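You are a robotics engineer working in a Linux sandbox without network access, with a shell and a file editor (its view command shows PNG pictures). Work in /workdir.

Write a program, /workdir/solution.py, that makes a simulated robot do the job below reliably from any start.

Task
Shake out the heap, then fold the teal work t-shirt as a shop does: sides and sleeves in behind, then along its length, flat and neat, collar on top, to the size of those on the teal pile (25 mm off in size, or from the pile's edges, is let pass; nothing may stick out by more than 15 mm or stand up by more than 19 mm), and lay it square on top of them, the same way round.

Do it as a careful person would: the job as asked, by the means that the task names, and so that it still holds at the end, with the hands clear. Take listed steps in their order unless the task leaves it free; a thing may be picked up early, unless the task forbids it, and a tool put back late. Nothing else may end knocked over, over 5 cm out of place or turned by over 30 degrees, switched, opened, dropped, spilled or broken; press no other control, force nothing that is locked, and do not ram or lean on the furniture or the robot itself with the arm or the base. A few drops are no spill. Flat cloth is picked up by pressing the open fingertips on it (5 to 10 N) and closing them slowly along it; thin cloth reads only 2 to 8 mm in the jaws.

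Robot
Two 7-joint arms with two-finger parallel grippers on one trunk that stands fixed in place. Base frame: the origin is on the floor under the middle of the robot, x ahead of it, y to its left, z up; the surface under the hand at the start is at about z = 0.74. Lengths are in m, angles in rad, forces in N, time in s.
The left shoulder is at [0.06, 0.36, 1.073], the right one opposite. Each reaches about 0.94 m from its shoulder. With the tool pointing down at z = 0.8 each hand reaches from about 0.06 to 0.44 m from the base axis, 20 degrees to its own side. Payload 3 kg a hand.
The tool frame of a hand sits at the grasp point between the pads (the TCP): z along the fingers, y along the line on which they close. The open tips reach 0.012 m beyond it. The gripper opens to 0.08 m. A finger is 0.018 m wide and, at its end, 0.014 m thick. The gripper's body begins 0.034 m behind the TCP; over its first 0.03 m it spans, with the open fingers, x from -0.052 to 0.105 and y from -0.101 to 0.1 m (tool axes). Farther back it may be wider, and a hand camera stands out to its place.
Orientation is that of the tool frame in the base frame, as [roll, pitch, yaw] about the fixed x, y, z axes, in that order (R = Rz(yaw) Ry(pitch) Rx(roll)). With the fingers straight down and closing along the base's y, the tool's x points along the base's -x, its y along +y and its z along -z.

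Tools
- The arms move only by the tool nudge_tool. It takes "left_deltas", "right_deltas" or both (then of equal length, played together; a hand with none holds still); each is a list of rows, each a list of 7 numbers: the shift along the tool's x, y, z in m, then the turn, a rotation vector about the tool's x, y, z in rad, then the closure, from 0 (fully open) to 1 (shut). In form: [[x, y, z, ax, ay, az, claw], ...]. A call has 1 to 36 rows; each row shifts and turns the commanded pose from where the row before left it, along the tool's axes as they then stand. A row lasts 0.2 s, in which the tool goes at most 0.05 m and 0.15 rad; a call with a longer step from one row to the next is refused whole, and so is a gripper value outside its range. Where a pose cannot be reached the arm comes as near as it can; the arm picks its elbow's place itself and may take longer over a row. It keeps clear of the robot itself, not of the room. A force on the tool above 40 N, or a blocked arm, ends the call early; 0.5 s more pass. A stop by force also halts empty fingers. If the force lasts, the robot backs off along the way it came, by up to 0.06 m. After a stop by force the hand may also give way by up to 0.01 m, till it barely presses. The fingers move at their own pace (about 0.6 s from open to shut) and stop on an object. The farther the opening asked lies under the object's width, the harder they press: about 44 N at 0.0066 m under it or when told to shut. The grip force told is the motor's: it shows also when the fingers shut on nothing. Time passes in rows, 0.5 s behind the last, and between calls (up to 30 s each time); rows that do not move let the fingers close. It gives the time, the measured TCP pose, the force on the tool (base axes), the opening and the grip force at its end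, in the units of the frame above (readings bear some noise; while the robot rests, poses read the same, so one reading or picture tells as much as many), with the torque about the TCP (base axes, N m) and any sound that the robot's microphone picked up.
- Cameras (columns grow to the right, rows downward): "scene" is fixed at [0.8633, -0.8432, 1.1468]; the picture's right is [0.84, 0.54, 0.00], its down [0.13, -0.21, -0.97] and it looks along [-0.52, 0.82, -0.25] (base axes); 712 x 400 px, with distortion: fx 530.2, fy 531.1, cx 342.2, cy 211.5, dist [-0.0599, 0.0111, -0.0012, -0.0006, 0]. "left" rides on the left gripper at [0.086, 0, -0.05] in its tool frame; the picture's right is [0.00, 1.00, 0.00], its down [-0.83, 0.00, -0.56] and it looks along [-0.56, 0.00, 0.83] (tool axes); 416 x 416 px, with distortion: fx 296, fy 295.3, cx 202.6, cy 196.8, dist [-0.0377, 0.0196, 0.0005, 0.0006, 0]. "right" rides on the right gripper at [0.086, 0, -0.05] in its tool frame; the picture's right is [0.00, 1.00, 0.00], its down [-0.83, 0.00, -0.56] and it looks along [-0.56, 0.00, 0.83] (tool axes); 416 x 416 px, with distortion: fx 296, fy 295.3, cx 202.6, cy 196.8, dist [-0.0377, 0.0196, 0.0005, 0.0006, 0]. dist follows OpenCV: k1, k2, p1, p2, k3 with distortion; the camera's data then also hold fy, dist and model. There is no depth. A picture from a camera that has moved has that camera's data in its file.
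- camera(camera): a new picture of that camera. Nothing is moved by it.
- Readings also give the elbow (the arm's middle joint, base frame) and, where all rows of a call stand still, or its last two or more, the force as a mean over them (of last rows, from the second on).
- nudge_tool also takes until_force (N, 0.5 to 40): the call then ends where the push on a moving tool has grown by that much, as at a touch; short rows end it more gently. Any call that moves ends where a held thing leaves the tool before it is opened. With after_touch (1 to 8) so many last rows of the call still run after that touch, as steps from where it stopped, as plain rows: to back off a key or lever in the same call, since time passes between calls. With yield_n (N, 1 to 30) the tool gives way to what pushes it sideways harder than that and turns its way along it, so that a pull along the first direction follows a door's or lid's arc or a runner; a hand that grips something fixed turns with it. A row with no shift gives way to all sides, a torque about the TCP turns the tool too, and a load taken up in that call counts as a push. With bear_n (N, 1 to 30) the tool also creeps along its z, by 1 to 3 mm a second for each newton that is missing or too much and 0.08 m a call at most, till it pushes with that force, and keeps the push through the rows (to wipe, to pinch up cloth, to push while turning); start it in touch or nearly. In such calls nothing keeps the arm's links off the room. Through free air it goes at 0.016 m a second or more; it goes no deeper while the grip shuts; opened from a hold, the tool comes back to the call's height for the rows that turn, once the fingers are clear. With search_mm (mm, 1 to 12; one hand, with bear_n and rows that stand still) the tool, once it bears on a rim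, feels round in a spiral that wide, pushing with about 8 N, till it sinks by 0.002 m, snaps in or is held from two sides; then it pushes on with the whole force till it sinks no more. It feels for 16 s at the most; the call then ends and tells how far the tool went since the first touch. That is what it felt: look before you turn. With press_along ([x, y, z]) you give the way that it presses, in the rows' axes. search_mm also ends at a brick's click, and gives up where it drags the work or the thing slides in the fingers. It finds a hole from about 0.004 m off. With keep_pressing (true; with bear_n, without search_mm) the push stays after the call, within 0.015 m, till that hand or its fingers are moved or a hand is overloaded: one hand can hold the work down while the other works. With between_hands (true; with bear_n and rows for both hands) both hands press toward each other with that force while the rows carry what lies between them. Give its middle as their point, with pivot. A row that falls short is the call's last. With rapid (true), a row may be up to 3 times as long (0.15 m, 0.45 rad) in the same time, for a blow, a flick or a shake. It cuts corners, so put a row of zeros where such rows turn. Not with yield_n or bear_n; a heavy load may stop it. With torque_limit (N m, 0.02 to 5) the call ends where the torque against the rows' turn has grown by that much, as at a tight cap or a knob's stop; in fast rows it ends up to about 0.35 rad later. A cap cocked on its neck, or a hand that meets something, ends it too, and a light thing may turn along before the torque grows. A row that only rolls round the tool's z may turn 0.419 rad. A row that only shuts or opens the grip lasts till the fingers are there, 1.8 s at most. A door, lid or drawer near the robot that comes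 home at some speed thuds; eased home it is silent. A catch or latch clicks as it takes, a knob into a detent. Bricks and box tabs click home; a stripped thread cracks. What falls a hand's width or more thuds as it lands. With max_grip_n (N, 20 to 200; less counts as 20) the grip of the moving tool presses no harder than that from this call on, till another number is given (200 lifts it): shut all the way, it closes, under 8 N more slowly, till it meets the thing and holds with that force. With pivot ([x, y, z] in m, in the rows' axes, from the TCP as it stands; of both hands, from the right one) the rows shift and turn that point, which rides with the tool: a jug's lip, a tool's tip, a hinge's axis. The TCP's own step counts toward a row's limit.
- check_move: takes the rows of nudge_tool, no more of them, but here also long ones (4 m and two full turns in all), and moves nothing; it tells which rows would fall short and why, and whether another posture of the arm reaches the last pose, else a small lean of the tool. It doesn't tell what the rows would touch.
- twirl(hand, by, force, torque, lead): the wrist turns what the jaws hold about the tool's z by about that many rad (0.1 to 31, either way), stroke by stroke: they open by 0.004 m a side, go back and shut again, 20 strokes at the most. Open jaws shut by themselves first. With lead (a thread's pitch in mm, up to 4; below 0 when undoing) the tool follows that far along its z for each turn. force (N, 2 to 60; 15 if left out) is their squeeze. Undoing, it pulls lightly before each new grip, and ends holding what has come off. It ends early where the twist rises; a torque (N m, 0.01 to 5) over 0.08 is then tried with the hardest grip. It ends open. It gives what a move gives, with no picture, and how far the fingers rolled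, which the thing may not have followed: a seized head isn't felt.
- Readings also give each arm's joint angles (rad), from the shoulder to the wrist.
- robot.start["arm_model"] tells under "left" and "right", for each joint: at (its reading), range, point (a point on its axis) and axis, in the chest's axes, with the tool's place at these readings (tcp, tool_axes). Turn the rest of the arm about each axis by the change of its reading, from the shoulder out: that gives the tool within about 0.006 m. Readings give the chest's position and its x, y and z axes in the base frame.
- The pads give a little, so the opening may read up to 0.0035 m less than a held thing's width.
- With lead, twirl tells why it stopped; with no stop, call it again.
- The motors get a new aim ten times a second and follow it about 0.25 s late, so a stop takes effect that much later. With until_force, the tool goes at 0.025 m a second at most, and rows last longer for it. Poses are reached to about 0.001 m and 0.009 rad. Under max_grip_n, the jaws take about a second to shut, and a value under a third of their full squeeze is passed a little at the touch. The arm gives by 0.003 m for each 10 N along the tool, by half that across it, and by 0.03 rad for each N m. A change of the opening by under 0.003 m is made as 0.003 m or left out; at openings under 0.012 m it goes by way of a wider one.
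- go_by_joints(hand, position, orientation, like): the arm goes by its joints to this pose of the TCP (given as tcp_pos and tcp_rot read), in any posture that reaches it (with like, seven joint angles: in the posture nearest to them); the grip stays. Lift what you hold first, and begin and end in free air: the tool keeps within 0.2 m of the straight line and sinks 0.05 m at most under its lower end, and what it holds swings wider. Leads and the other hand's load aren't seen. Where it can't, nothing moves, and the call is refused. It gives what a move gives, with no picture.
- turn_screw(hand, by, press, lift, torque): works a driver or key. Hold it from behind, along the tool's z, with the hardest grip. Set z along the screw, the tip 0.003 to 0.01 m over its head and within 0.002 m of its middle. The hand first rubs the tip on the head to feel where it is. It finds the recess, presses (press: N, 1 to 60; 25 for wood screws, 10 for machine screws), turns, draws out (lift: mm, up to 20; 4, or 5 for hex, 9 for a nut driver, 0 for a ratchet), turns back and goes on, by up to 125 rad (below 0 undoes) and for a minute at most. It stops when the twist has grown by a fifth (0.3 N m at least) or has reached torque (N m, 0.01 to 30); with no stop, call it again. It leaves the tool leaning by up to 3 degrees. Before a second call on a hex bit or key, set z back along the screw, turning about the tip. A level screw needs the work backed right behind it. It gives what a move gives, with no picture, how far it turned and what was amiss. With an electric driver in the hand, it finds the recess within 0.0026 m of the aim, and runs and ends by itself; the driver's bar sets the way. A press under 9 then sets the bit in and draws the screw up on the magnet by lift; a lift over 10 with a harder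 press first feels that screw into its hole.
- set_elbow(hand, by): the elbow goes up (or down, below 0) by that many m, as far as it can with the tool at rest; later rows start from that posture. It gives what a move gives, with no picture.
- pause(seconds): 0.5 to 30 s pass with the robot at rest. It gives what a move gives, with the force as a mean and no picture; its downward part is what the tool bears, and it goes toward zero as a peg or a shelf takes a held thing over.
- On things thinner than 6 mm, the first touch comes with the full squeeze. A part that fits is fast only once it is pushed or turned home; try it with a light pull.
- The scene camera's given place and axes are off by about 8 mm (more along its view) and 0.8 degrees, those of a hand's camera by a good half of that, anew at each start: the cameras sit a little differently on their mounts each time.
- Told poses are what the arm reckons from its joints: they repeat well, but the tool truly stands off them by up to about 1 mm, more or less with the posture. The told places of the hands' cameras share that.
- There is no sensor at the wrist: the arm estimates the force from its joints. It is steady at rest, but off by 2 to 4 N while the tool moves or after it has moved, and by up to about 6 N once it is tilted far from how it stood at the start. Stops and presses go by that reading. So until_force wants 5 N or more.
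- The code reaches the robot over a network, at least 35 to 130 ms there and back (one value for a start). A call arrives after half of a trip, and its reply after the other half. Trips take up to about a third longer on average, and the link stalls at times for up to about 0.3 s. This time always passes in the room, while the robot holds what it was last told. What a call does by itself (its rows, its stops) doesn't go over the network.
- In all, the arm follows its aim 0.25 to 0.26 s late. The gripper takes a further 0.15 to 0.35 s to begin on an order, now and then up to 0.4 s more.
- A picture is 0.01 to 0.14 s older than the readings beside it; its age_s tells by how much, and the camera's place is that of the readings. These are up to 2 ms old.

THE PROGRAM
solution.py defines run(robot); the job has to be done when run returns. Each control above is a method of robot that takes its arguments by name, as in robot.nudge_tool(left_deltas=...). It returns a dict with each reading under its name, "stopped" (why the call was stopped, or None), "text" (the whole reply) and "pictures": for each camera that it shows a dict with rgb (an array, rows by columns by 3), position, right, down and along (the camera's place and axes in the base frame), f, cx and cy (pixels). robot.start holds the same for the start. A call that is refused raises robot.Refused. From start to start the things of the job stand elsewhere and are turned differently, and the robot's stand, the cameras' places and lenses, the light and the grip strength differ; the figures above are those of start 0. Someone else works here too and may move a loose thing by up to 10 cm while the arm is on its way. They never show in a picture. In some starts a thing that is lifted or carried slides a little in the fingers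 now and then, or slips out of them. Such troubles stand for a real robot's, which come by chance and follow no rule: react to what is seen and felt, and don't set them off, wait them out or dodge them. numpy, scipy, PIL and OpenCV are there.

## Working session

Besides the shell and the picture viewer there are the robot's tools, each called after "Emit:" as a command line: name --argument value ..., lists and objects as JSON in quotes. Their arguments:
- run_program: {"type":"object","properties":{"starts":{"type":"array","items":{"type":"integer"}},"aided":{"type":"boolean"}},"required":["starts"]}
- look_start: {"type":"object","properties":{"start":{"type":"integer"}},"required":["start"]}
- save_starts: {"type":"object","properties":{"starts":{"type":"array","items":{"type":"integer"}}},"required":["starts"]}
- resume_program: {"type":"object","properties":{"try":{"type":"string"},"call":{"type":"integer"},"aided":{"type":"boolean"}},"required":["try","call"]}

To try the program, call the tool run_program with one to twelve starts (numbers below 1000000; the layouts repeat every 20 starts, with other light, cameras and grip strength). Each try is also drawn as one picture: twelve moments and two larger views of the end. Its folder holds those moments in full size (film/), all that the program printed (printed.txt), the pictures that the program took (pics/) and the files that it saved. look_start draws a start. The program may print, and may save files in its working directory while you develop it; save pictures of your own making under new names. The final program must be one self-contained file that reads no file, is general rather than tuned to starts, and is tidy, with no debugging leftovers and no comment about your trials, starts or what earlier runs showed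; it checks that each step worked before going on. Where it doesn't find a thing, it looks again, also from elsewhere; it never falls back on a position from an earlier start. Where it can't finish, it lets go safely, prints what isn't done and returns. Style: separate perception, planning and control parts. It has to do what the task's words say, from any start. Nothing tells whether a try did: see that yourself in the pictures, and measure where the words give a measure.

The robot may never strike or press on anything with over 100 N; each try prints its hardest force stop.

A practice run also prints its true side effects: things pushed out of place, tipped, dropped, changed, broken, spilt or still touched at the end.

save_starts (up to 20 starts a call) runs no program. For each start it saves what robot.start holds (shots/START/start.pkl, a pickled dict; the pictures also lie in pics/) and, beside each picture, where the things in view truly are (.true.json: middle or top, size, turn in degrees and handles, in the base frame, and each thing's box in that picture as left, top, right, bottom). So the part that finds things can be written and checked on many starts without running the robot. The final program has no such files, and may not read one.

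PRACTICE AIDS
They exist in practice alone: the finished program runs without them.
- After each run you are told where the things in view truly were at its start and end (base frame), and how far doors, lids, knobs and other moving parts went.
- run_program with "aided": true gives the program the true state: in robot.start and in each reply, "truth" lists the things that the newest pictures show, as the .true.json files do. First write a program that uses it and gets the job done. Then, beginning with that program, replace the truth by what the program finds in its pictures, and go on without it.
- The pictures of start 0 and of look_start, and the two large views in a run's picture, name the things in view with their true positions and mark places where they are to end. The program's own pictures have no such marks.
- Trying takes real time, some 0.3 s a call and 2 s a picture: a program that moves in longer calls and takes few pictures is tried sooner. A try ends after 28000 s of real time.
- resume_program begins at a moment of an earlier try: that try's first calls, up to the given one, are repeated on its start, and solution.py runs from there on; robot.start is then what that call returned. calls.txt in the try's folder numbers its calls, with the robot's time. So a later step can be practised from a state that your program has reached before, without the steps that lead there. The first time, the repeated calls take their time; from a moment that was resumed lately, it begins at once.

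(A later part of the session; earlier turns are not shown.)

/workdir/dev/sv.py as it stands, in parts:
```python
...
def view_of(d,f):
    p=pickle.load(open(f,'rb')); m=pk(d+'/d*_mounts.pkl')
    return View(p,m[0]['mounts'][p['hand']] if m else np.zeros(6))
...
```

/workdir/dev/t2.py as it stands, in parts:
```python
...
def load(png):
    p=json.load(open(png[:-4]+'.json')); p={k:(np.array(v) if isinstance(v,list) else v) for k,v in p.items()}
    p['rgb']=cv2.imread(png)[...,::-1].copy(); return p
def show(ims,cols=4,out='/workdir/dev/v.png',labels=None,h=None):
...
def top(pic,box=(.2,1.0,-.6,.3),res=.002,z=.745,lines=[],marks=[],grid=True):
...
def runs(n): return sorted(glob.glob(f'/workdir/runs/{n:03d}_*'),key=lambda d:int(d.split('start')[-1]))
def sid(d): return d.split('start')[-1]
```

```bash
cd /workdir; cat src/5_job.py src/9_dev.py build.py
```

```text
# ------------------------------------------------------------------- the job

FOLDING_PLACE = Frame((0.25, -0.14), rad(10))
MIDDLE_Y = -0.12
DIAGONAL = 0.65
SIDE_SLACK = 0.055
LENGTH_SLACK = 0.04
SWING_ROWS = 7


class Job:
    def __init__(self, robot):
        self.arms = Arms(robot)
        self.pile = None
        self.views = []

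    def calibrate(self):
        """Find how each hand camera sits on its mount, from four views of the table."""
        views = {hand: [] for hand in HANDS}
        for eye, target, yaw in [((0.35, 0.18, 1.15), (0.5, 0.2), 40), ((0.62, 0.2, 1.2), (0.5, 0.2), -160),
                                 ((0.5, 0.3, 1.25), (0.52, 0.1), -70), ((0.38, 0.22, 1.4), (0.55, 0.12), 0)]:
            self.arms.go({hand: camera_pose(hand, vec(eye[0], MIDDLE_Y + SIDE[hand] * eye[1], eye[2]),
                                            vec(target[0], MIDDLE_Y + SIDE[hand] * target[1], TABLE),
                                            SIDE[hand] * rad(yaw)) for hand in HANDS})
            for hand in HANDS:
                views[hand].append(self.arms.look(hand))
        self.arms.mounts = {hand: calibrate(views[hand]) for hand in HANDS}
        dbg('mounts', mounts=self.arms.mounts)  #DEV

    def survey(self):
        """Look down with both cameras; returns the shirt's patch."""
        arms = self.arms
        arms.go({"left": camera_pose("left", vec(0.40, 0.02, 1.42), vec(0.64, -0.08, TABLE), 0),
                 "right": camera_pose("right", vec(0.40, -0.42, 1.42), vec(0.62, -0.44, TABLE), 0)})
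        self.views = [arms.look(hand) for hand in HANDS]
        self.pile = track_pile(self.views[1], self.pile) if self.pile else find_pile(self.views[1])
        if self.pile is None:
            raise Trouble("the pile is not in sight")
        return self.shirt_in(self.views)

    def shirt_in(self, views):
        shirt = find_shirt(views, self.pile)
        if shirt is None:
            raise Trouble("the shirt is not in sight")
        dbg('shirt', self.pile.origin, self.pile.turn, shirt.area, shirt=shirt.outline, pile=self.pile.corners())  #DEV
        return shirt

    def pinch_tip(self, hand, shirt, tip):
        inward = shirt.inward(tip)
        dbg('tip', hand, tip, inward, marks=[tip])  #DEV
        self.arms.pinch({hand: pinch_pose(hand, tip + 0.02 * inward, inward)})

    def take_lobe(self, shirt):
        for place in shirt.lobes():
            for hand in ("right", "left"):
                if can_pinch(hand, place):
                    self.pinch_tip(hand, shirt, place)
                    return hand
        raise Trouble("the shirt is out of reach")

    def hang(self, hand, over):
        """Lift the shirt clear of the table; returns the length that hangs down."""
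        arms, other = self.arms, OTHER[hand]
        grip = vec(0.52, MIDDLE_Y - 0.02, 1.6)
        watch = camera_pose(other, vec(0.36, grip[1] + 0.62 * SIDE[other], 1.05), vec(*grip[:2], 1.05))
        arms.go({hand: [pose(hand, vec(*over, max(arms.place(hand)[2], 1.0))), pose(hand, grip, lean=rad(80))],
                 other: [shifted(arms.here(other), dz=0.1 * (arms.place(other)[2] < 1.1)), watch]}, calm=SWING_ROWS)
        arms.check_grip([hand])
        length = hanging_length(arms.look(other), self.pile, arms.place(hand))
        dbg('length', hand, length)  #DEV
        if length < 0.15:
            raise Trouble("the shirt does not hang from the hand")
        return length

    def take_lowest(self, hand, length):
        """Trail the lowest tip onto the table and pinch it with the other hand."""
        arms, other = self.arms, OTHER[hand]
        way = vec(0, SIDE[hand])
        spot = vec(0.55, MIDDLE_Y) - 0.1 * way
        touch = pose(hand, vec(*spot, TABLE + length + 0.02))
        trailed = pose(hand, vec(*(spot + 0.38 * way), TABLE + max(length - 0.2, 0.15)))
        watch = camera_pose(other, vec(*(spot - 0.1 * way), 1.2), vec(*(spot + 0.07 * way), TABLE), angle(way))
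        arms.go({hand: [touch, trailed], other: [arms.here(other), watch]}, calm=SWING_ROWS)
        shirt = self.shirt_in([arms.look(other)])
        self.pinch_tip(other, shirt, shirt.tip(-way))

    def pair(self, x, z, apart, y=MIDDLE_Y):
        """Both hands side by side, with the cloth between them."""
        return {hand: pose(hand, vec(x, y + SIDE[hand] * apart / 2, z), 0) for hand in HANDS}

    def carry(self, pairs, **options):
        self.arms.go({hand: [pair[hand] for pair in pairs] for hand in HANDS}, **options)

    def raised(self):
        return {hand: shifted(self.arms.here(hand), dz=0.15 * (self.arms.place(hand)[2] < 0.85)) for hand in HANDS}

    def tighten(self, most):
        """Move the hands apart till the cloth is taut; returns how far apart they should stay."""
        arms = self.arms
        way = unit(arms.place("left") - arms.place("right"))
        arms.go({hand: shifted(arms.here(hand), *(SIDE[hand] * most / 2 * way)) for hand in HANDS},
                slack=1, until_force=5)
        arms.check_grip(HANDS)
        apart = norm(arms.place("left") - arms.place("right")) - 0.012
        dbg('apart', apart)  #DEV
        return apart

    def lay_diagonal(self, keeper, length):
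        """Trail the shirt out on the table from both hands; one keeps its hold, the other looks."""
        arms, free, apart = self.arms, OTHER[keeper], length - 0.06
        self.carry([self.raised(), self.pair(0.78, 1.24, apart)], calm=6)
        arms.check_grip(HANDS)
        self.carry([self.pair(0.78, 1.18, apart), self.pair(0.40, 0.94, apart), self.pair(0.36, 0.84, apart - 0.02)])
        arms.let_go([free])
        arms.go({free: camera_pose(free, vec(0.45, MIDDLE_Y + SIDE[free] * 0.2, 1.35),
                                   vec(0.6, MIDDLE_Y + SIDE[free] * 0.1, TABLE), 0)})
        return self.shirt_in([arms.look(free)])

    def show_hem(self):
        """Hold the shirt by its sleeves and trail its hem out on the table."""
        self.carry([self.raised(), self.pair(0.62, 1.32, 0.57)])
        apart = self.tighten(0.14)
        self.carry([self.pair(0.86, 1.3, apart)], calm=6)
        self.carry([self.pair(0.86, 1.23, apart), self.pair(0.42, 1.0, apart), self.pair(0.35, 0.84, apart - 0.05)])
        self.arms.let_go(HANDS)

    def shake_and_lay(self, corners):
        """Take both hem corners, shake the shirt out and lay it with its collar toward the robot."""
        arms, place = self.arms, FOLDING_PLACE
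        across = unit(corners["left"] - corners["right"])
        down = -perp(across)
        grips = {hand: corners[hand] - 0.018 * down - 0.015 * SIDE[hand] * across for hand in HANDS}
        dbg('hem', corners, marks=list(corners.values()))  #DEV
        arms.pinch({hand: pinch_pose(hand, grips[hand], across, angle(down) - SIDE[hand] * np.pi) for hand in HANDS})

        def held(v, z, apart):
            return {hand: sheet_pose(hand, vec(*place.point(v, SIDE[hand] * apart / 2), z),
                                     place.turn + np.pi, place.along) for hand in HANDS}

        self.carry([self.raised(), held(0.2, 1.42, norm(grips["left"] - grips["right"]) - 0.03)], calm=SWING_ROWS)
        apart = self.tighten(0.1)
        flicks = [held(0.2, z, apart) for z in (1.5, 1.5, 1.39, 1.39) * 2 + (1.42,)]
        arms.play({hand: [shifted(f[hand], closure=1) for f in flicks] for hand in HANDS}, rapid=True)
        self.carry([held(-0.04, 1.42, apart)], calm=SWING_ROWS)
        self.carry([held(v, z, apart) for v, z in np.linspace((-0.04, TABLE + 0.46), (0.6, TABLE + 0.04), 8)])
        arms.check_grip(HANDS)
        arms.let_go(HANDS)

    def find_the_hem(self, hand, over):
        """From a hold on one tip, work round the shirt till its hem lies out; returns the hem's corners."""
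        arms = self.arms
        for _ in range(3):
            length = self.hang(hand, over)
            self.take_lowest(hand, length)
            if length > DIAGONAL:
                break
            over = (arms.place("left") + arms.place("right"))[:2] / 2
            arms.go({hand: pose(hand, vec(*arms.place(hand)[:2], TABLE + 0.1))})
            arms.let_go([hand])
            hand = OTHER[hand]
        shirt, free = self.lay_diagonal(hand, length), OTHER[hand]
        if find_hem(shirt):
            arms.let_go([hand])
        else:
            self.pinch_tip(free, shirt, shirt.tip(unit(vec(1, 0.6 * SIDE[free]))))
            self.show_hem()
        corners = find_hem(self.survey())
        if not corners:
            raise Trouble("the hem does not lie out")
        return corners

    def open_out(self):
        shirt = self.survey()
        self.shake_and_lay(self.find_the_hem(self.take_lobe(shirt), shirt.middle))
        self.arms.go({'left': camera_pose('left', vec(.36, -.13, 1.1), vec(.32, -.13, TABLE), -QUARTER), 'right': pose('right', vec(.45, -.6, 1.2))})  #DEV
        self.arms.look('left')  #DEV

    def fold_side(self, hand, shirt, body, hinges):
        """Turn one side in: its own hand takes the hem corner, the other reaches under for the sleeve."""
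        arms, side, other = self.arms, SIDE[hand], OTHER[hand]
        holds = {other: sleeve_end(shirt, body, side, other), hand: (-0.028, edge_at(shirt, body, -0.03, side) - V['inset'])}
        grips = {h: body.point(v, side * u) for h, (v, u) in holds.items()}
        landings = {h: body.point(v, side * (2 * hinges(v) - u + SIDE_SLACK)) for h, (v, u) in holds.items()}
        dbg('grips', holds, marks=[*grips.values(), *landings.values()])  #DEV
        clear = pose(hand, vec(0.7, grips[hand][1], 1.25), body.turn + np.pi)
        arms.go({hand: clear, other: low_pose(other, vec(0.4, MIDDLE_Y - side * 0.05, 1.0), 30)})
        arms.pinch({other: low_pose(other, vec(*grips[other], TABLE + 0.012), 30)})
        lifted = low_pose(other, vec(*(grips[other] - 0.01 * side * body.across), TABLE + 0.05))
        arms.go({other: [shifted(arms.here(other), dz=0.03), lifted]})
        arms.pinch({hand: pinch_pose(hand, grips[hand], body.across, body.turn + np.pi)}, V['opening'])
        yaw = arms.here(hand)[3]
        arms.go({hand: [upright_pose(hand, p, yaw) for p in fold_arc(grips[hand], landings[hand], V['rise'], 0.02, 0.032)],
                 other: [low_pose(other, p) for p in fold_arc(grips[other], landings[other], V['rise'] - 0.1, 0.045, 0.04)]}, step=0.04)
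        arms.check_grip(HANDS)
        arms.wipe_off(HANDS, -0.025 * side * body.across)
        arms.go({hand: clear})

    def fold_sides(self):
        width = self.pile.width
        shirt = self.survey()
        body = self.body(shirt, FOLDING_PLACE)
        length = body.length
        self.fold_side("right", shirt, body, lambda v: width / 2)
        shirt = self.survey()
        body = self.body(shirt, body)
        self.fold_side("left", shirt, body, lambda v: width - edge_at(shirt, body, np.clip(v, -0.45, -0.05), -1))
        return length

    def body(self, shirt, guess):
        body = fit_body(shirt, guess)
        dbg('body', body.origin, np.degrees(body.turn), body.length, body.width)  #DEV
        dbg('edges', [[round(edge_at(shirt, body, v, side) * 1000) for v in np.arange(-0.55, 0, 0.05)] for side in (1, -1)])  #DEV
        return body

    def fold_length(self, length):
        """Bring the hem over to the shoulders."""
        arms, shirt = self.arms, self.survey()
        strip = self.body(shirt, FOLDING_PLACE)
        fold, arcs, poses = self.pile.length + 0.01 - length, {}, {}
        holds = {hand: SIDE[hand] * (edge_at(shirt, strip, -0.08, SIDE[hand]) - 0.025) for hand in HANDS}
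        level = next(v for v in np.arange(-0.06, -0.2, -0.005)
                     if all(stretch(hand, vec(*strip.point(v, u), TABLE + 0.012), (0, 0)) < 0.70 for hand, u in holds.items()))
        dbg('length fold', fold, level)  #DEV
        for hand, u in holds.items():
            grip, landing = strip.point(level, u), strip.point(2 * fold - level + LENGTH_SLACK, u)
            poses[hand] = pinch_pose(hand, grip, strip.along)
            arcs[hand] = [upright_pose(hand, p, poses[hand][3]) for p in fold_arc(grip, landing, 0.6, 0.017, 0.05)]
        arms.pinch(poses)
        arms.go(arcs, step=0.04)
        arms.check_grip(HANDS)
        arms.let_go(HANDS)
        return strip

    def push_board(self, goal, side):
        """Slide the board with the right hand's open fingertips against one long edge."""
        arms, tracks = self.arms, push_tracks(self.pile, goal, side)
        dbg('push', self.pile.origin, np.degrees(self.pile.turn), goal.origin, np.degrees(goal.turn), [np.degrees(t[-1].turn) for t in tracks])  #DEV

        def against(frame, z, back=0.0):
            return pushing_pose(frame, back, z, side > 0)

        start, end = tracks[0][0], tracks[-1][-1]
        arms.go({"right": [against(start, 1.0, 0.03), against(start, TABLE + 0.1, 0.03), against(start, TABLE + 0.019, 0.02)]}, slack=0.01)
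        z = arms.touch_down("right") + 0.002
        for track in tracks:
            arms.go({"right": [against(track[0], z, 0.02)]}, step=0.03)
            arms.go({"right": [against(frame, z) for frame in track] + [against(track[-1], z, 0.02)]}, step=0.012, slack=0.012)
            arms.look('right')  #DEV
            if arms.place("right")[2] > z + 0.003:
                raise Trouble("the fingers ride up on the board")
        arms.robot.camera(camera='scene')  #DEV
        arms.go({"right": [against(end, z + 0.01, 0.03), against(end, 1.0, 0.03)]})

    def lay_on_pile(self, shirt, strip, length):
        """Lift the packet by its fold, which turns it face up, and lay it on the pile collar first."""
        arms, pile = self.arms, self.pile
        end = end_of(shirt, strip)
        edges = {hand: SIDE[hand] * edge_at(shirt, strip, end - 0.03, SIDE[hand]) for hand in HANDS}
        holds = {hand: edges[hand] - SIDE[hand] * 0.018 for hand in HANDS}
        half = (holds["left"] - holds["right"]) / 2 + 0.002
        length += end
        dbg('packet', end, edges, length)  #DEV
        arms.pinch(carrying_poses(strip, end - 0.012, holds, TABLE + 0.014))
        track, centred = laying_track(pile, length), {hand: SIDE[hand] * half for hand in HANDS}
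        self.carry([carrying_poses(strip, end - back, holds, TABLE + up) for back, up in ((0.03, 0.1), (0.12, 0.3), (0.14, length + 0.11))]
                   + [carrying_poses(pile, track[0][0], centred, track[0][1] + 0.01)], calm=SWING_ROWS)
        arms.check_grip(HANDS)
        arms.robot.camera(camera='scene')  #DEV
        self.carry([carrying_poses(pile, v, centred, z) for v, z in track], step=0.03)
        arms.let_go(HANDS)

    def stack(self, strip, length):
        self.survey()
        home = self.pile
        beside = Frame((0.495, -0.44), rad(11))
        self.push_board(beside, -1)
        self.pile = Rectangle(beside.origin, beside.turn, home.length, home.width)
        self.lay_on_pile(self.survey(), strip, length)
        self.inspect()
        self.push_board(home, 1)
        self.pile = home
        self.inspect()

    def inspect(self):
        arms = self.arms
        arms.go({"left": pose("left", vec(0.4, 0.1, 1.2)),
                 "right": camera_pose("right", vec(*self.pile.point(-0.1, 0), 1.3), vec(*self.pile.origin, PILE_TOP), self.pile.turn)})
        view = arms.look("right")
        self.pile = track_pile(view, self.pile)
        dbg('pile', self.pile.origin, np.degrees(self.pile.turn))  #DEV
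        arms.robot.camera(camera='scene')  #DEV


V = dict(inset=0.014, opening=PINCH_OPENING, rise=0.7)


def run(robot):
    job = Job(robot)
    try:
        job.calibrate()
        job.open_out()
        length = job.fold_sides()
        job.stack(job.fold_length(length), length)
    except Trouble as trouble:
        print("Not done:", trouble)




import pickle, sys, time
_log = open('log.txt', 'w')
np.set_printoptions(precision=3, suppress=True, linewidth=200)
_state = dict(n=0, t0=time.time(), k=0)
def _fmt(a):
    if isinstance(a, (float, np.floating)): return '%.3f' % a
    if isinstance(a, dict): return '{' + ', '.join(f'{k}: {_fmt(v)}' for k, v in a.items()) + '}'
    if isinstance(a, (list, tuple)): return '[' + ', '.join(map(_fmt, a)) + ']'
    return str(a)
def dbg(tag, *a, **data):
    print('  *', tag, *map(_fmt, a), file=_log, flush=True)
    if data:
        _state['k'] += 1
        pickle.dump(data, open(f"d{_state['n']:03d}_{_state['k']:02d}_{tag}.pkl", 'wb'))
class _Proxy:
    def __init__(s, r): s.r = r; s.start = r.start; s.Refused = r.Refused
    def __getattr__(s, name):
        def call(**kw):
            f = sys._getframe(1); names = []
            while f and len(names) < 2:
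                if f.f_code.co_name not in ('send', 'play', 'go', 'look', '<listcomp>', '<dictcomp>'): names.append(f.f_code.co_name)
                f = f.f_back
            rep = getattr(s.r, name)(**kw); _state['n'] += 1; n = _state['n']
            if name == 'camera':
                c = kw['camera']; pic = dict(rep['pictures'][c]); pic['truth'] = rep.get('truth'); pic['hand'] = c
                if c in HANDS: pic['tcp'] = rep.get(c + '_tcp_pos'); pic['rot'] = rep.get(c + '_tcp_rot')
                pickle.dump(pic, open(f'p{n:03d}_{names[0]}_{c}.pkl', 'wb'))
                t = [t for t in rep.get('truth') or [] if 'work' in t['name']]
                for q in rep.get('truth') or []:
                    if 'work' not in q['name'] and 'timber' not in q['name'] and names[0] in ('inspect', 'push_board') and c != 'scene': print('    TRUE', {k: q[k] for k in q if k not in ('box', 'handles')}, file=_log)
                print(f'#{n} camera {c}', *([] if not t else [{k: t[0][k] for k in ('own_corners', 'neck', 'top_z', 'lies_open')}]), file=_log, flush=True)
            elif name == 'check_move': pass
            else:
                hs = [h for h in HANDS if h + '_deltas' in kw or kw.get('hand') == h]
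                print(f'#{n}', '<'.join(names), 't=%.1f real=%.0f' % (rep['clock'], time.time() - _state['t0']), rep.get('stopped') or '',
                      *[f"\n    {h[0]} p={np.array(rep[h+'_tcp_pos'])} F={rep[h+'_contact_force']} w={rep[h+'_gripper_width']} q={np.round(rep[h+'_joint angles'],1).tolist()}" for h in hs], file=_log, flush=True)
                for l in rep['text'].splitlines():
                    if 'out of reach' in l or 'sound' in l or 'thud' in l: print('    NOTE', l, file=_log)
                if not rep['text'].startswith('clock'): print('    TEXT', rep['text'].split('clock:')[0].strip(), file=_log, flush=True)
            return rep
        return call
_run = run
def run(robot):
    _state['rng'] = np.random.default_rng(int(next(iter(robot.start['pictures'].values()))['rgb'].sum())) if robot.start.get('pictures') else np.random.default_rng(0)
    _run(_Proxy(robot))
import sys,glob
final='--final' in sys.argv
extra=[a for a in sys.argv[1:] if a.endswith('.py')]
parts=[f for f in sorted(glob.glob('/workdir/src/[1-8]*.py'))]
text=''.join(open(f).read() for f in parts+extra)
if final: text=''.join(l for l in text.splitlines(True) if not l.rstrip().endswith('#DEV'))
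else: text+=open('/workdir/src/9_dev.py').read()
open('/workdir/solution.py','w').write(text)
compile(text,'solution.py','exec'); print(len(text.splitlines()),'lines')
```

```bash
cd /workdir; ls runs; cat dev/t2.py dev/sv.py dev/lg.sh; ls runs/012_start11 | head -80
```

```text
002_start1
003_start0
004_start0
004_start1
004_start12
004_start4
005_start4
006_start12
007_start1
008_start1
009_start1
010_start0
010_start1
010_start11
010_start18
010_start9
011_start0
011_start1
011_start11
011_start14
011_start18
011_start2
011_start3
011_start4
011_start5
011_start6
011_start7
011_start8
012_start0
012_start1
012_start11
012_start14
012_start18
012_start2
012_start3
012_start4
012_start5
012_start6
012_start7
012_start8
013_start11
014_start11
015_start11
016_start11
017_start11
018_start11
019_start11
020_start11
021_start11
022_start11
023_start11
024_start11
025_start11
026_start11
027_start11
028_start11
029_start11
import json,glob,os,sys,pickle
for _f in sorted(glob.glob('/workdir/src/[1-8]*.py')): exec(compile(open(_f).read(),_f,'exec'))
np.set_printoptions(precision=3,suppress=True,linewidth=200)
def dbg(*a,**k): pass
def load(png):
    p=json.load(open(png[:-4]+'.json')); p={k:(np.array(v) if isinstance(v,list) else v) for k,v in p.items()}
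    p['rgb']=cv2.imread(png)[...,::-1].copy(); return p
def show(ims,cols=4,out='/workdir/dev/v.png',labels=None,h=None):
    if h: ims=[cv2.resize(i,(int(i.shape[1]*h/i.shape[0]),h),interpolation=cv2.INTER_AREA if h<i.shape[0] else cv2.INTER_CUBIC) for i in ims]
    H=max(i.shape[0] for i in ims);W=max(i.shape[1] for i in ims); cols=min(cols,len(ims))
    M=np.zeros((H*((len(ims)+cols-1)//cols),W*cols,3),np.uint8)
    for k,i in enumerate(ims):
        if i.ndim==2: i=np.dstack([i]*3)
        M[k//cols*H:k//cols*H+i.shape[0],k%cols*W:k%cols*W+i.shape[1]]=i
        if labels: cv2.putText(M,str(labels[k]),(k%cols*W+4,k//cols*H+i.shape[0]-6),0,.5,(255,255,0),1,cv2.LINE_AA)
    cv2.imwrite(out,M[...,::-1])
def pk(pat): return [pickle.load(open(f,'rb')) for f in sorted(glob.glob(pat))]
def top(pic,box=(.2,1.0,-.6,.3),res=.002,z=.745,lines=[],marks=[],grid=True):
    v=pic if isinstance(pic,View) else View(pic); x0,x1,y0,y1=box
    X,Y=np.meshgrid(np.arange(x0,x1,res),np.arange(y0,y1,res),indexing='ij')
    uv=v.project(np.dstack([X,Y,0*X+z])).astype(np.float32)
    im=cv2.remap(v.rgb,uv[...,0],uv[...,1],cv2.INTER_CUBIC)
    px=lambda P:np.round((np.asarray(P)[...,1::-1]-[y0,x0])/res*8).astype(np.int32)
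    if grid:
        for x in np.arange(np.ceil(x0*10)/10,x1-res,.1):
            r=int(round((x-x0)/res)); im[r:r+1,::8]=255; cv2.putText(im,'%.1f'%x,(0,r),0,.35,(255,255,0))
        for y in np.arange(np.ceil(y0*10)/10,y1-res,.1):
            c=int(round((y-y0)/res)); im[::8,c:c+1]=255; cv2.putText(im,'%.1f'%y,(c,10),0,.35,(255,255,0))
    for k,l in enumerate(lines): cv2.polylines(im,[px(l)],True,[(255,0,0),(255,255,0),(255,0,255)][k%3],1,cv2.LINE_AA,3)
    for m in marks: cv2.circle(im,tuple(map(int,px(m))),32,(255,0,255),2,cv2.LINE_AA,3)
    return im
def runs(n): return sorted(glob.glob(f'/workdir/runs/{n:03d}_*'),key=lambda d:int(d.split('start')[-1]))
def sid(d): return d.split('start')[-1]
# sv.py RUN TAG INDEX [cols] [starts..]: k-th look of that tag of each start, with marks
exec(open('/workdir/dev/t2.py').read())
def view_of(d,f):
    p=pickle.load(open(f,'rb')); m=pk(d+'/d*_mounts.pkl')
    return View(p,m[0]['mounts'][p['hand']] if m else np.zeros(6))
if __name__=='__main__':
    n=int(sys.argv[1]); tag=sys.argv[2]; k=int(sys.argv[3]); cols=int(sys.argv[4]) if len(sys.argv)>4 else 4
    ims=[];lab=[]
    for d in runs(n):
        if sys.argv[5:] and sid(d) not in sys.argv[5:]: continue
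        fs=sorted(glob.glob(d+f'/p*_{tag}*.pkl'))
        if k>=len(fs) or not fs: continue
        f=fs[k]; c=int(os.path.basename(f)[1:4])
        lines=[];marks=[]
        for g in pk(d+f'/d{c:03d}_*')+pk(d+f'/d{c+1:03d}_*'):
            lines+=[g[x] for x in ('fit',) if x in g]; marks+=list(g.get('marks',[]))
        ims.append(top(view_of(d,f),(.18,1.0,-.58,.3),res=.0027,lines=lines,marks=marks)); lab.append(sid(d))
    show(ims,cols,labels=lab)
grep -v "^    [lr] " $1/log.txt | grep -v "camera right\|pinch<\|\* shirt" | sed "s/'own_corners': //; s/survey<run//" | cut -c1-${2:-230}
calls.txt
d012_01_mounts.pkl
d015_02_shirt.pkl
d015_03_tip.pkl
d022_04_shirt.pkl
d022_05_tip.pkl
d032_06_shirt.pkl
d032_07_tip.pkl
d043_08_shirt.pkl
d043_09_hem.pkl
d055_10_shirt.pkl
film
film.png
log.txt
p002_calibrate_left.pkl
p003_calibrate_right.pkl
p005_calibrate_left.pkl
p006_calibrate_right.pkl
p008_calibrate_left.pkl
p009_calibrate_right.pkl
p011_calibrate_left.pkl
p012_calibrate_right.pkl
p014_survey_left.pkl
p015_survey_right.pkl
p020_hang_left.pkl
p022_take_lowest_left.pkl
p027_diagonal_to_sleeves_left.pkl
p028_diagonal_to_sleeves_right.pkl
p032_diagonal_to_sleeves_left.pkl
p042_survey_left.pkl
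p043_survey_right.pkl
p054_survey_left.pkl
p055_survey_right.pkl
p057_run_left.pkl
pics
printed.txt
solution.py
```

```bash
cd /workdir; cat runs/012_start11/log.txt | cut -c1-260 | head -150
```

```text
#1 calibrate<run t=1.8 real=3  
    l p=[0.41  0.093 1.078] F=[0.5, -0.1, 1.9] w=0.08 q=[0.5, -0.4, 0.0, 2.5, 0.4, 1.0, 1.0] 
    r p=[ 0.41  -0.334  1.078] F=[1.9, -2.1, 0.2] w=0.08 q=[-0.3, -0.6, 0.2, 2.6, 0.4, 1.3, 0.4]
#2 camera left {'own_corners': [[0.424, -0.248, 0.749], [0.527, -0.213, 0.741], [0.433, -0.342, 0.748], [0.444, -0.171, 0.741]], 'neck': [0.625, -0.269, 0.744], 'top_z': 0.871, 'lies_open': 0.12}
#3 camera right {'own_corners': [[0.424, -0.248, 0.749], [0.527, -0.213, 0.741], [0.433, -0.342, 0.748], [0.444, -0.171, 0.741]], 'neck': [0.625, -0.269, 0.744], 'top_z': 0.871, 'lies_open': 0.12}
#4 calibrate<run t=7.8 real=9  
    l p=[0.558 0.065 1.124] F=[-0.8, -0.2, -0.4] w=0.08 q=[0.7, -0.0, -0.0, 2.0, -0.4, 1.1, -2.0] 
    r p=[ 0.558 -0.305  1.124] F=[1.1, -1.6, 0.3] w=0.08 q=[0.2, -0.3, -0.0, 2.3, -0.3, 0.9, -2.4]
#5 camera left {'own_corners': [[0.424, -0.248, 0.749], [0.527, -0.213, 0.741], [0.433, -0.342, 0.748], [0.444, -0.171, 0.741]], 'neck': [0.625, -0.269, 0.744], 'top_z': 0.871, 'lies_open': 0.12}
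#6 camera right {'own_corners': [[0.424, -0.248, 0.749], [0.527, -0.213, 0.741], [0.433, -0.342, 0.748], [0.444, -0.171, 0.741]], 'neck': [0.625, -0.269, 0.744], 'top_z': 0.871, 'lies_open': 0.12}
#7 calibrate<run t=11.0 real=15  
    l p=[0.519 0.11  1.182] F=[-0.3, -0.7, -1.1] w=0.08 q=[0.6, 0.0, -0.1, 1.7, -0.1, 1.6, -0.7] 
    r p=[ 0.518 -0.35   1.182] F=[-0.5, -1.1, 0.6] w=0.08 q=[0.0, -0.2, 0.1, 2.0, -0.2, 1.6, -1.1]
#8 camera left {'own_corners': [[0.424, -0.248, 0.749], [0.527, -0.213, 0.741], [0.433, -0.342, 0.748], [0.444, -0.171, 0.741]], 'neck': [0.625, -0.269, 0.744], 'top_z': 0.871, 'lies_open': 0.12}
#9 camera right {'own_corners': [[0.424, -0.248, 0.749], [0.527, -0.213, 0.741], [0.433, -0.342, 0.748], [0.444, -0.171, 0.741]], 'neck': [0.625, -0.269, 0.744], 'top_z': 0.871, 'lies_open': 0.12}
#10 calibrate<run t=13.6 real=19  
    l p=[0.444 0.09  1.325] F=[0.7, -0.5, 0.7] w=0.08 q=[0.5, -0.1, -0.1, 1.5, 0.3, 2.0, 0.6] 
    r p=[ 0.443 -0.329  1.324] F=[1.3, -1.8, -1.2] w=0.08 q=[-0.1, -0.2, 0.1, 1.6, 0.2, 2.1, 0.0]
#11 camera left {'own_corners': [[0.424, -0.248, 0.749], [0.527, -0.213, 0.741], [0.433, -0.342, 0.748], [0.444, -0.171, 0.741]], 'neck': [0.625, -0.269, 0.744], 'top_z': 0.871, 'lies_open': 0.12}
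#12 camera right {'own_corners': [[0.424, -0.248, 0.749], [0.527, -0.213, 0.741], [0.433, -0.342, 0.748], [0.444, -0.171, 0.741]], 'neck': [0.625, -0.269, 0.744], 'top_z': 0.871, 'lies_open': 0.12}
  * calib [-1.63  -3.77  -7.516] [ 0.296 -0.149 -0.198] [37, 40, 43, 40, 42, 66] [0.201 0.389]
  * calib [-1.738 -3.647 -7.558] [ 0.309 -0.141 -0.2  ] [38, 39, 44, 40, 43, 65] [0.152 0.302]
  * calib [ 2.138 -3.629  4.705] [-0.026  0.239  0.138] [28, 33, 44, 32, 43, 66] [0.244 0.507]
  * calib [ 2.118 -3.62   4.917] [-0.021  0.245  0.122] [20, 31, 38, 37, 40, 67] [0.197 0.511]
  * mounts
#13 survey<open_out t=16.6 real=28  
    l p=[0.47  0.011 1.35 ] F=[0.2, -0.5, 0.7] w=0.08 q=[0.6, 0.1, -0.0, 1.2, 0.3, 2.0, 0.7] 
    r p=[ 0.469 -0.422  1.348] F=[0.7, -0.3, 1.4] w=0.08 q=[-0.1, -0.2, 0.0, 1.5, -0.1, 2.1, -0.1]
#14 camera left {'own_corners': [[0.424, -0.248, 0.749], [0.527, -0.213, 0.741], [0.433, -0.342, 0.748], [0.444, -0.171, 0.741]], 'neck': [0.625, -0.269, 0.744], 'top_z': 0.871, 'lies_open': 0.12}
#15 camera right {'own_corners': [[0.424, -0.248, 0.749], [0.527, -0.213, 0.741], [0.433, -0.342, 0.748], [0.444, -0.171, 0.741]], 'neck': [0.625, -0.269, 0.744], 'top_z': 0.871, 'lies_open': 0.12}
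  * shirt [ 0.486 -0.738] 0.112 0.036
  * tip right [ 0.448 -0.364] [0.546 0.838]
#16 pinch<pinch_tip t=20.3 real=42  
    r p=[ 0.458 -0.348  0.762] F=[0.7, -0.1, 1.9] w=0.0499 q=[-0.1, 0.4, 0.1, 2.7, -0.2, 0.1, 0.8]
#17 pinch<pinch_tip t=21.3 real=55  
    r p=[ 0.458 -0.348  0.76 ] F=[0.3, -1.2, 4.6] w=0.0499 q=[-0.1, 0.4, 0.1, 2.7, -0.2, 0.1, 0.8]
#18 pinch<pinch_tip t=26.9 real=163  
    r p=[ 0.459 -0.348  0.76 ] F=[-0.4, 1.0, 6.2] w=0.005 q=[-0.1, 0.4, 0.1, 2.7, -0.2, 0.1, 0.8]
#19 hang<open_out t=32.5 real=273  
    l p=[0.384 0.394 1.094] F=[1.7, 0.6, 3.0] w=0.08 q=[0.5, -1.1, -1.0, 2.8, 0.1, 1.1, -1.6] 
    r p=[ 0.524 -0.138  1.596] F=[4.5, -2.0, 0.2] w=0.0042 q=[0.1, -0.5, 0.3, 1.8, 0.4, 0.4, -0.2]
#20 camera left {'own_corners': [[0.547, -0.055, 0.852], [0.596, -0.108, 1.074], [0.526, -0.139, 1.574], [0.622, -0.102, 0.953]], 'neck': [0.517, -0.19, 1.282], 'top_z': 1.614, 'lies_open': 0.07}
  * length right 0.762
#21 take_lowest<open_out t=37.6 real=342  
    l p=[0.549 0.009 1.13 ] F=[-0.4, 0.2, -0.2] w=0.08 q=[0.9, 0.2, -0.2, 1.6, -0.1, 1.5, -0.9] 
    r p=[ 0.55  -0.4    1.302] F=[1.1, 0.7, -0.6] w=0.0042 q=[-0.2, -0.2, 0.1, 1.7, 0.0, 1.6, -0.0]
#22 camera left {'own_corners': [[0.501, -0.012, 0.753], [0.603, -0.309, 0.77], [0.529, -0.401, 1.296], [0.62, -0.197, 0.741]], 'neck': [0.513, -0.419, 0.953], 'top_z': 1.308, 'lies_open': 0.16}
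  * shirt [ 0.486 -0.738] 0.112 0.097
  * tip left [ 0.505 -0.014] [ 0.064 -0.998]
#23 pinch<pinch_tip t=40.9 real=387  
    l p=[ 0.507 -0.035  0.763] F=[0.9, 0.7, 1.0] w=0.0501 q=[0.7, 0.7, 0.0, 2.0, -0.0, 0.5, -2.4]
#24 pinch<pinch_tip t=41.9 real=400  
    l p=[ 0.506 -0.035  0.758] F=[0.3, 0.2, 2.0] w=0.0501 q=[0.7, 0.7, 0.0, 2.0, -0.0, 0.5, -2.4]
#25 pinch<pinch_tip t=44.3 real=435  
    l p=[ 0.507 -0.035  0.756] F=[-0.2, 0.4, 8.2] w=0.0043 q=[0.7, 0.7, 0.0, 2.0, -0.0, 0.5, -2.4]
#26 carry<diagonal_to_sleeves t=51.4 real=545  
    l p=[0.779 0.229 1.238] F=[-0.6, -1.5, 1.2] w=0.0043 q=[0.5, 0.4, -0.5, 1.2, 0.2, 1.3, 0.1] 
    r p=[ 0.78  -0.471  1.24 ] F=[1.7, 0.7, 1.6] w=0.0043 q=[-0.2, 0.4, 0.1, 1.1, -0.0, 1.3, -0.1]
#27 camera left {'own_corners': [[0.796, 0.228, 1.233], [0.769, -0.028, 0.916], [0.761, -0.474, 1.229], [0.788, -0.001, 0.763]], 'neck': [0.784, -0.34, 0.914], 'top_z': 1.256, 'lies_open': 0.14}
#28 camera right {'own_corners': [[0.796, 0.228, 1.233], [0.768, -0.028, 0.916], [0.761, -0.474, 1.229], [0.786, -0.002, 0.762]], 'neck': [0.787, -0.34, 0.914], 'top_z': 1.255, 'lies_open': 0.13}
  * share {left: 0.032, right: 0.221}
#29 carry<diagonal_to_sleeves t=55.3 real=610  
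    l p=[0.36  0.22  0.839] F=[0.9, -0.2, 0.5] w=0.0043 q=[0.8, -0.1, -0.4, 2.9, -0.1, 0.3, 0.5] 
    r p=[ 0.36  -0.461  0.839] F=[3.0, -0.3, 2.1] w=0.0042 q=[-0.4, -0.1, 0.0, 3.0, 0.0, 0.3, -0.3]
#30 let_go<diagonal_to_sleeves t=57.7 real=650  
    l p=[0.36 0.22 0.94] F=[-0.1, -0.1, -1.2] w=0.0499 q=[0.7, -0.5, -0.4, 2.9, -0.2, 0.7, 0.6]
#31 diagonal_to_sleeves<open_out t=60.2 real=694  
    l p=[0.514 0.069 1.274] F=[0.1, 0.0, 1.0] w=0.0798 q=[0.9, 0.1, -0.5, 1.4, 0.4, 1.9, 0.5]
#32 camera left {'own_corners': [[0.352, 0.24, 0.681], [0.563, -0.026, 0.747], [0.338, -0.463, 0.834], [0.739, 0.018, 0.741]], 'neck': [0.627, -0.331, 0.742], 'top_z': 0.846, 'lies_open': 0.57}
  * shirt [ 0.486 -0.738] 0.112 0.197
  * tip left [0.742 0.04 ] [-0.77  -0.638]
#33 pinch<pinch_tip t=63.6 real=747  
    l p=[0.725 0.027 0.762] F=[0.9, -0.3, 0.3] w=0.0498 q=[0.7, 1.1, -0.3, 1.2, 0.3, 0.9, -0.6]
#34 pinch<pinch_tip t=64.6 real=763  
    l p=[0.725 0.027 0.755] F=[0.6, 0.4, 1.3] w=0.0498 q=[0.7, 1.1, -0.3, 1.2, 0.3, 0.9, -0.6]
#35 pinch<pinch_tip t=70.2 real=853  
    l p=[0.725 0.027 0.755] F=[1.2, -0.6, 7.1] w=0.0046 q=[0.7, 1.1, -0.3, 1.2, 0.3, 0.9, -0.6]
#36 carry<show_hem t=73.6 real=908  
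    l p=[0.619 0.162 1.317] F=[0.3, 0.3, -0.4] w=0.0043 q=[0.8, 0.2, -0.5, 1.2, 0.1, 1.7, 0.3] 
    r p=[ 0.62  -0.405  1.319] F=[0.6, 0.1, -1.6] w=0.0042 q=[-0.3, 0.1, 0.2, 1.3, -0.0, 1.7, -0.1]
#37 tighten<show_hem t=77.1 real=949 stopped in row 2 (right hand): the force on the tool changed by as much as was asked; the commanded pose now lies on the row's line, as far along as the tool got 
    l p=[0.619 0.224 1.317] F=[0.6, -3.8, 0.3] w=0.0045 q=[0.7, 0.1, -0.6, 1.3, 0.1, 1.7, 0.2] 
    r p=[ 0.62  -0.466  1.319] F=[0.6, 3.1, 0.0] w=0.0045 q=[-0.3, 0.1, 0.1, 1.3, -0.0, 1.7, -0.2]
  * SHORT left 0.008 [ 0.619  0.232  1.316  0.003  0.035 -0.006  1.   ]
  * SHORT right 0.009 [ 0.621 -0.474  1.319 -0.002  0.     0.002  1.   ]
  * apart 0.677
#38 carry<show_hem t=79.9 real=983  
    l p=[0.86  0.219 1.298] F=[0.7, -1.3, 0.7] w=0.0045 q=[0.5, 0.5, -0.5, 1.2, 0.3, 0.7, 0.0] 
    r p=[ 0.86  -0.459  1.301] F=[1.8, 0.1, -0.7] w=0.0043 q=[-0.2, 0.5, 0.1, 1.2, -0.1, 0.8, -0.1]
#39 carry<show_hem t=84.0 real=1038  
    l p=[0.351 0.191 0.839] F=[-0.2, 0.0, 0.5] w=0.0043 q=[0.9, -0.1, -0.4, 2.9, -0.1, 0.3, 0.6] 
    r p=[ 0.35  -0.434  0.84 ] F=[2.2, -0.3, -0.9] w=0.0042 q=[-0.5, -0.2, 0.3, 3.0, 0.1, 0.3, -0.3]
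#40 let_go<show_hem t=86.4 real=1067  
    l p=[0.352 0.191 0.939] F=[0.6, 0.2, -0.2] w=0.0498 q=[0.8, -0.4, -0.4, 2.9, -0.2, 0.7, 0.7] 
    r p=[ 0.35  -0.434  0.94 ] F=[3.0, -0.5, -1.1] w=0.0499 q=[-0.5, -0.6, 0.4, 3.0, 0.3, 0.7, -0.5]
#41 survey<open_out t=89.1 real=1071  
    l p=[0.47  0.012 1.352] F=[0.5, 1.1, 1.8] w=0.0798 q=[0.9, 0.2, -0.4, 1.2, 0.4, 2.0, 0.6] 
    r p=[ 0.468 -0.422  1.349] F=[0.2, -0.4, -0.4] w=0.0796 q=[-0.6, -0.2, 0.5, 1.5, -0.0, 2.1, -0.2]
#42 camera left {'own_corners': [[0.766, 0.14, 0.742], [0.768, -0.321, 0.742], [0.362, -0.454, 0.759], [0.369, 0.203, 0.73]], 'neck': [0.42, -0.137, 0.746], 'top_z': 0.79, 'lies_open': 0.7}
#43 camera right {'own_corners': [[0.766, 0.14, 0.742], [0.768, -0.321, 0.742], [0.362, -0.454, 0.759], [0.369, 0.203, 0.73]], 'neck': [0.42, -0.137, 0.746], 'top_z': 0.79, 'lies_open': 0.7}
  * shirt [ 0.486 -0.738] 0.112 0.240
  * hem {left: [0.761 0.133], right: [ 0.765 -0.321]}
#44 pinch<lay_by_hem t=95.2 real=1088  
    l p=[0.744 0.118 0.761] F=[-0.5, 0.3, 0.6] w=0.0498 q=[0.5, 1.0, -0.2, 1.4, 0.2, 0.8, -2.9] 
    r p=[ 0.745 -0.307  0.76 ] F=[2.4, -0.3, 0.9] w=0.0496 q=[-0.4, 1.0, 0.5, 1.6, -0.6, 0.8, -2.7]
#45 pinch<lay_by_hem t=96.2 real=1099  
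    l p=[0.743 0.118 0.756] F=[0.8, -0.7, 1.0] w=0.0498 q=[0.5, 1.0, -0.2, 1.4, 0.2, 0.8, -2.9] 
    r p=[ 0.745 -0.306  0.757] F=[1.7, -1.8, 1.5] w=0.0496 q=[-0.4, 1.0, 0.5, 1.6, -0.6, 0.8, -2.7]
#46 pinch<lay_by_hem t=98.8 real=1135  
    l p=[0.744 0.116 0.754] F=[-0.5, -0.8, 7.3] w=0.0039 q=[0.5, 1.0, -0.1, 1.4, 0.2, 0.8, -2.9] 
    r p=[ 0.745 -0.305  0.755] F=[0.3, 1.3, 7.2] w=0.004 q=[-0.3, 1.0, 0.5, 1.6, -0.6, 0.8, -2.7]
#47 carry<lay_by_hem t=104.0 real=1210  
    l p=[0.412 0.094 1.417] F=[0.8, -1.2, 0.3] w=0.0037 q=[0.7, -0.2, -0.0, 1.3, -0.0, 2.0, -2.3] 
    r p=[ 0.484 -0.304  1.417] F=[3.4, 1.8, -1.1] w=0.004 q=[-0.8, -0.3, 0.7, 1.4, 0.2, 2.0, -3.3]
#48 tighten<lay_by_hem t=105.6 real=1229 stopped in row 1 (right hand): the force on the tool changed by as much as was asked; the commanded pose now lies on the row's line, as far along as the tool got 
    l p=[0.409 0.107 1.417] F=[0.1, -3.3, -0.9] w=0.0037 q=[0.6, -0.2, -0.0, 1.4, -0.0, 2.0, -2.3] 
    r p=[ 0.486 -0.317  1.417] F=[-1.3, 2.9, -1.2] w=0.004 q=[-0.8, -0.3, 0.6, 1.4, 0.2, 2.0, -3.4]
  * SHORT left 0.046 [ 0.401  0.153  1.418 -2.969  0.002 -0.     1.   ]
  * SHORT right 0.047 [ 0.495 -0.363  1.417  3.309  0.    -0.002  1.   ]
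  * apart 0.419
#49 lay_by_hem<open_out t=108.1 real=1259  
    l p=[0.41  0.102 1.421] F=[0.4, -2.6, -1.1] w=0.0037 q=[0.6, -0.2, -0.0, 1.3, -0.0, 2.0, -2.3] 
    r p=[ 0.484 -0.312  1.419] F=[-0.5, 2.2, -1.5] w=0.004 q=[-0.7, -0.3, 0.6, 1.4, 0.2, 2.0, -3.4]
  * variant -0.040 0.100
#50 carry<lay_by_hem t=111.1 real=1294  
    l p=[0.175 0.06  1.419] F=[1.7, -2.2, -0.2] w=0.0037 q=[0.7, -0.5, 0.2, 1.6, 0.1, 2.0, -1.9] 
    r p=[ 0.247 -0.352  1.421] F=[3.1, 1.2, -2.4] w=0.004 q=[-0.1, -0.8, 0.0, 1.8, 0.0, 2.2, -3.3]
#51 carry<lay_by_hem t=116.7 real=1373  
    l p=[0.806 0.17  0.784] F=[1.0, -2.4, 1.1] w=0.0037 q=[0.3, 1.1, -0.1, 1.1, 0.1, 0.9, -2.7] 
    r p=[ 0.877 -0.244  0.781] F=[1.1, 1.3, 0.0] w=0.004 q=[0.1, 1.2, 0.1, 1.1, -0.2, 0.5, -3.1]
#52 let_go<lay_by_hem t=119.2 real=1395  
    l p=[0.806 0.17  0.881] F=[-0.5, -0.4, 1.2] w=0.0501 q=[0.3, 0.9, -0.1, 1.2, 0.1, 1.0, -2.8] 
    r p=[ 0.877 -0.245  0.88 ] F=[2.0, -1.5, 0.3] w=0.0503 q=[0.0, 1.0, 0.2, 1.2, -0.2, 0.6, -3.1]
#53 survey<open_out t=124.9 real=1405  
    l p=[0.471 0.01  1.35 ] F=[1.3, -0.3, -0.6] w=0.079 q=[0.8, 0.2, -0.2, 1.1, 0.3, 2.0, 0.7] 
    r p=[ 0.469 -0.42   1.349] F=[0.0, -2.4, 1.3] w=0.08 q=[0.0, -0.2, -0.1, 1.5, -0.1, 2.1, -0.1]
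#54 camera left {'own_corners': [[0.829, 0.192, 0.74], [0.92, -0.254, 0.742], [0.349, -0.371, 0.741], [0.29, 0.184, 0.758]], 'neck': [0.245, -0.176, 0.711], 'top_z': 0.764, 'lies_open': 0.91}
#55 camera right {'own_corners': [[0.829, 0.192, 0.74], [0.92, -0.254, 0.742], [0.349, -0.371, 0.741], [0.29, 0.184, 0.758]], 'neck': [0.245, -0.176, 0.711], 'top_z': 0.764, 'lies_open': 0.91}
  * shirt [ 0.482 -0.738] 0.112 0.314
#56 run<run t=129.2 real=1412  
    l p=[ 0.305 -0.173  0.961] F=[-1.2, -0.1, -0.3] w=0.079 q=[1.2, 0.6, 0.0, 1.5, -0.3, 1.6, -0.3] 
    r p=[ 0.451 -0.599  1.199] F=[-0.1, -0.4, 0.6] w=0.08 q=[-0.2, -0.3, -0.3, 2.1, -0.1, 1.4, 0.1]
#57 camera left {'own_corners': [[0.829, 0.192, 0.74], [0.92, -0.254, 0.742], [0.349, -0.371, 0.741], [0.29, 0.184, 0.758]], 'neck': [0.245, -0.176, 0.711], 'top_z': 0.764, 'lies_open': 0.91}
```

```bash
cd /workdir; cat > dev/f1.py <<'E'
exec(open('/workdir/dev/sv.py').read().split("if __name__")[0])
ims=[];lab=[]
def neck(f):
    p=pickle.load(open(f,'rb')); t=[t for t in p['truth'] if 'work' in t['name']][0]; return np.array(t['neck']),t
for d in runs(12):
    if sid(d) in '0 4 8'.split(): continue
    fs=sorted(glob.glob(d+'/p*_diagonal_to_sleeves*.pkl'))[-1:]+sorted(glob.glob(d+'/p*_survey_left*.pkl'))[1:2]
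    for f in fs:
        n,t=neck(f); v=view_of(d,f)
        im=top(v,(n[0]-.13,n[0]+.13,n[1]-.13,n[1]+.13),res=.001,grid=False)[:258,:258]
        g=im.astype(float); m=np.median(g[...,1][g[...,1]>g[...,0]*1.2]); ims.append(np.clip(g*110/m,0,255).astype(np.uint8)); lab.append(sid(d))
show(ims,6,labels=lab)
E
python3 dev/f1.py
```

```text
(no output)
```

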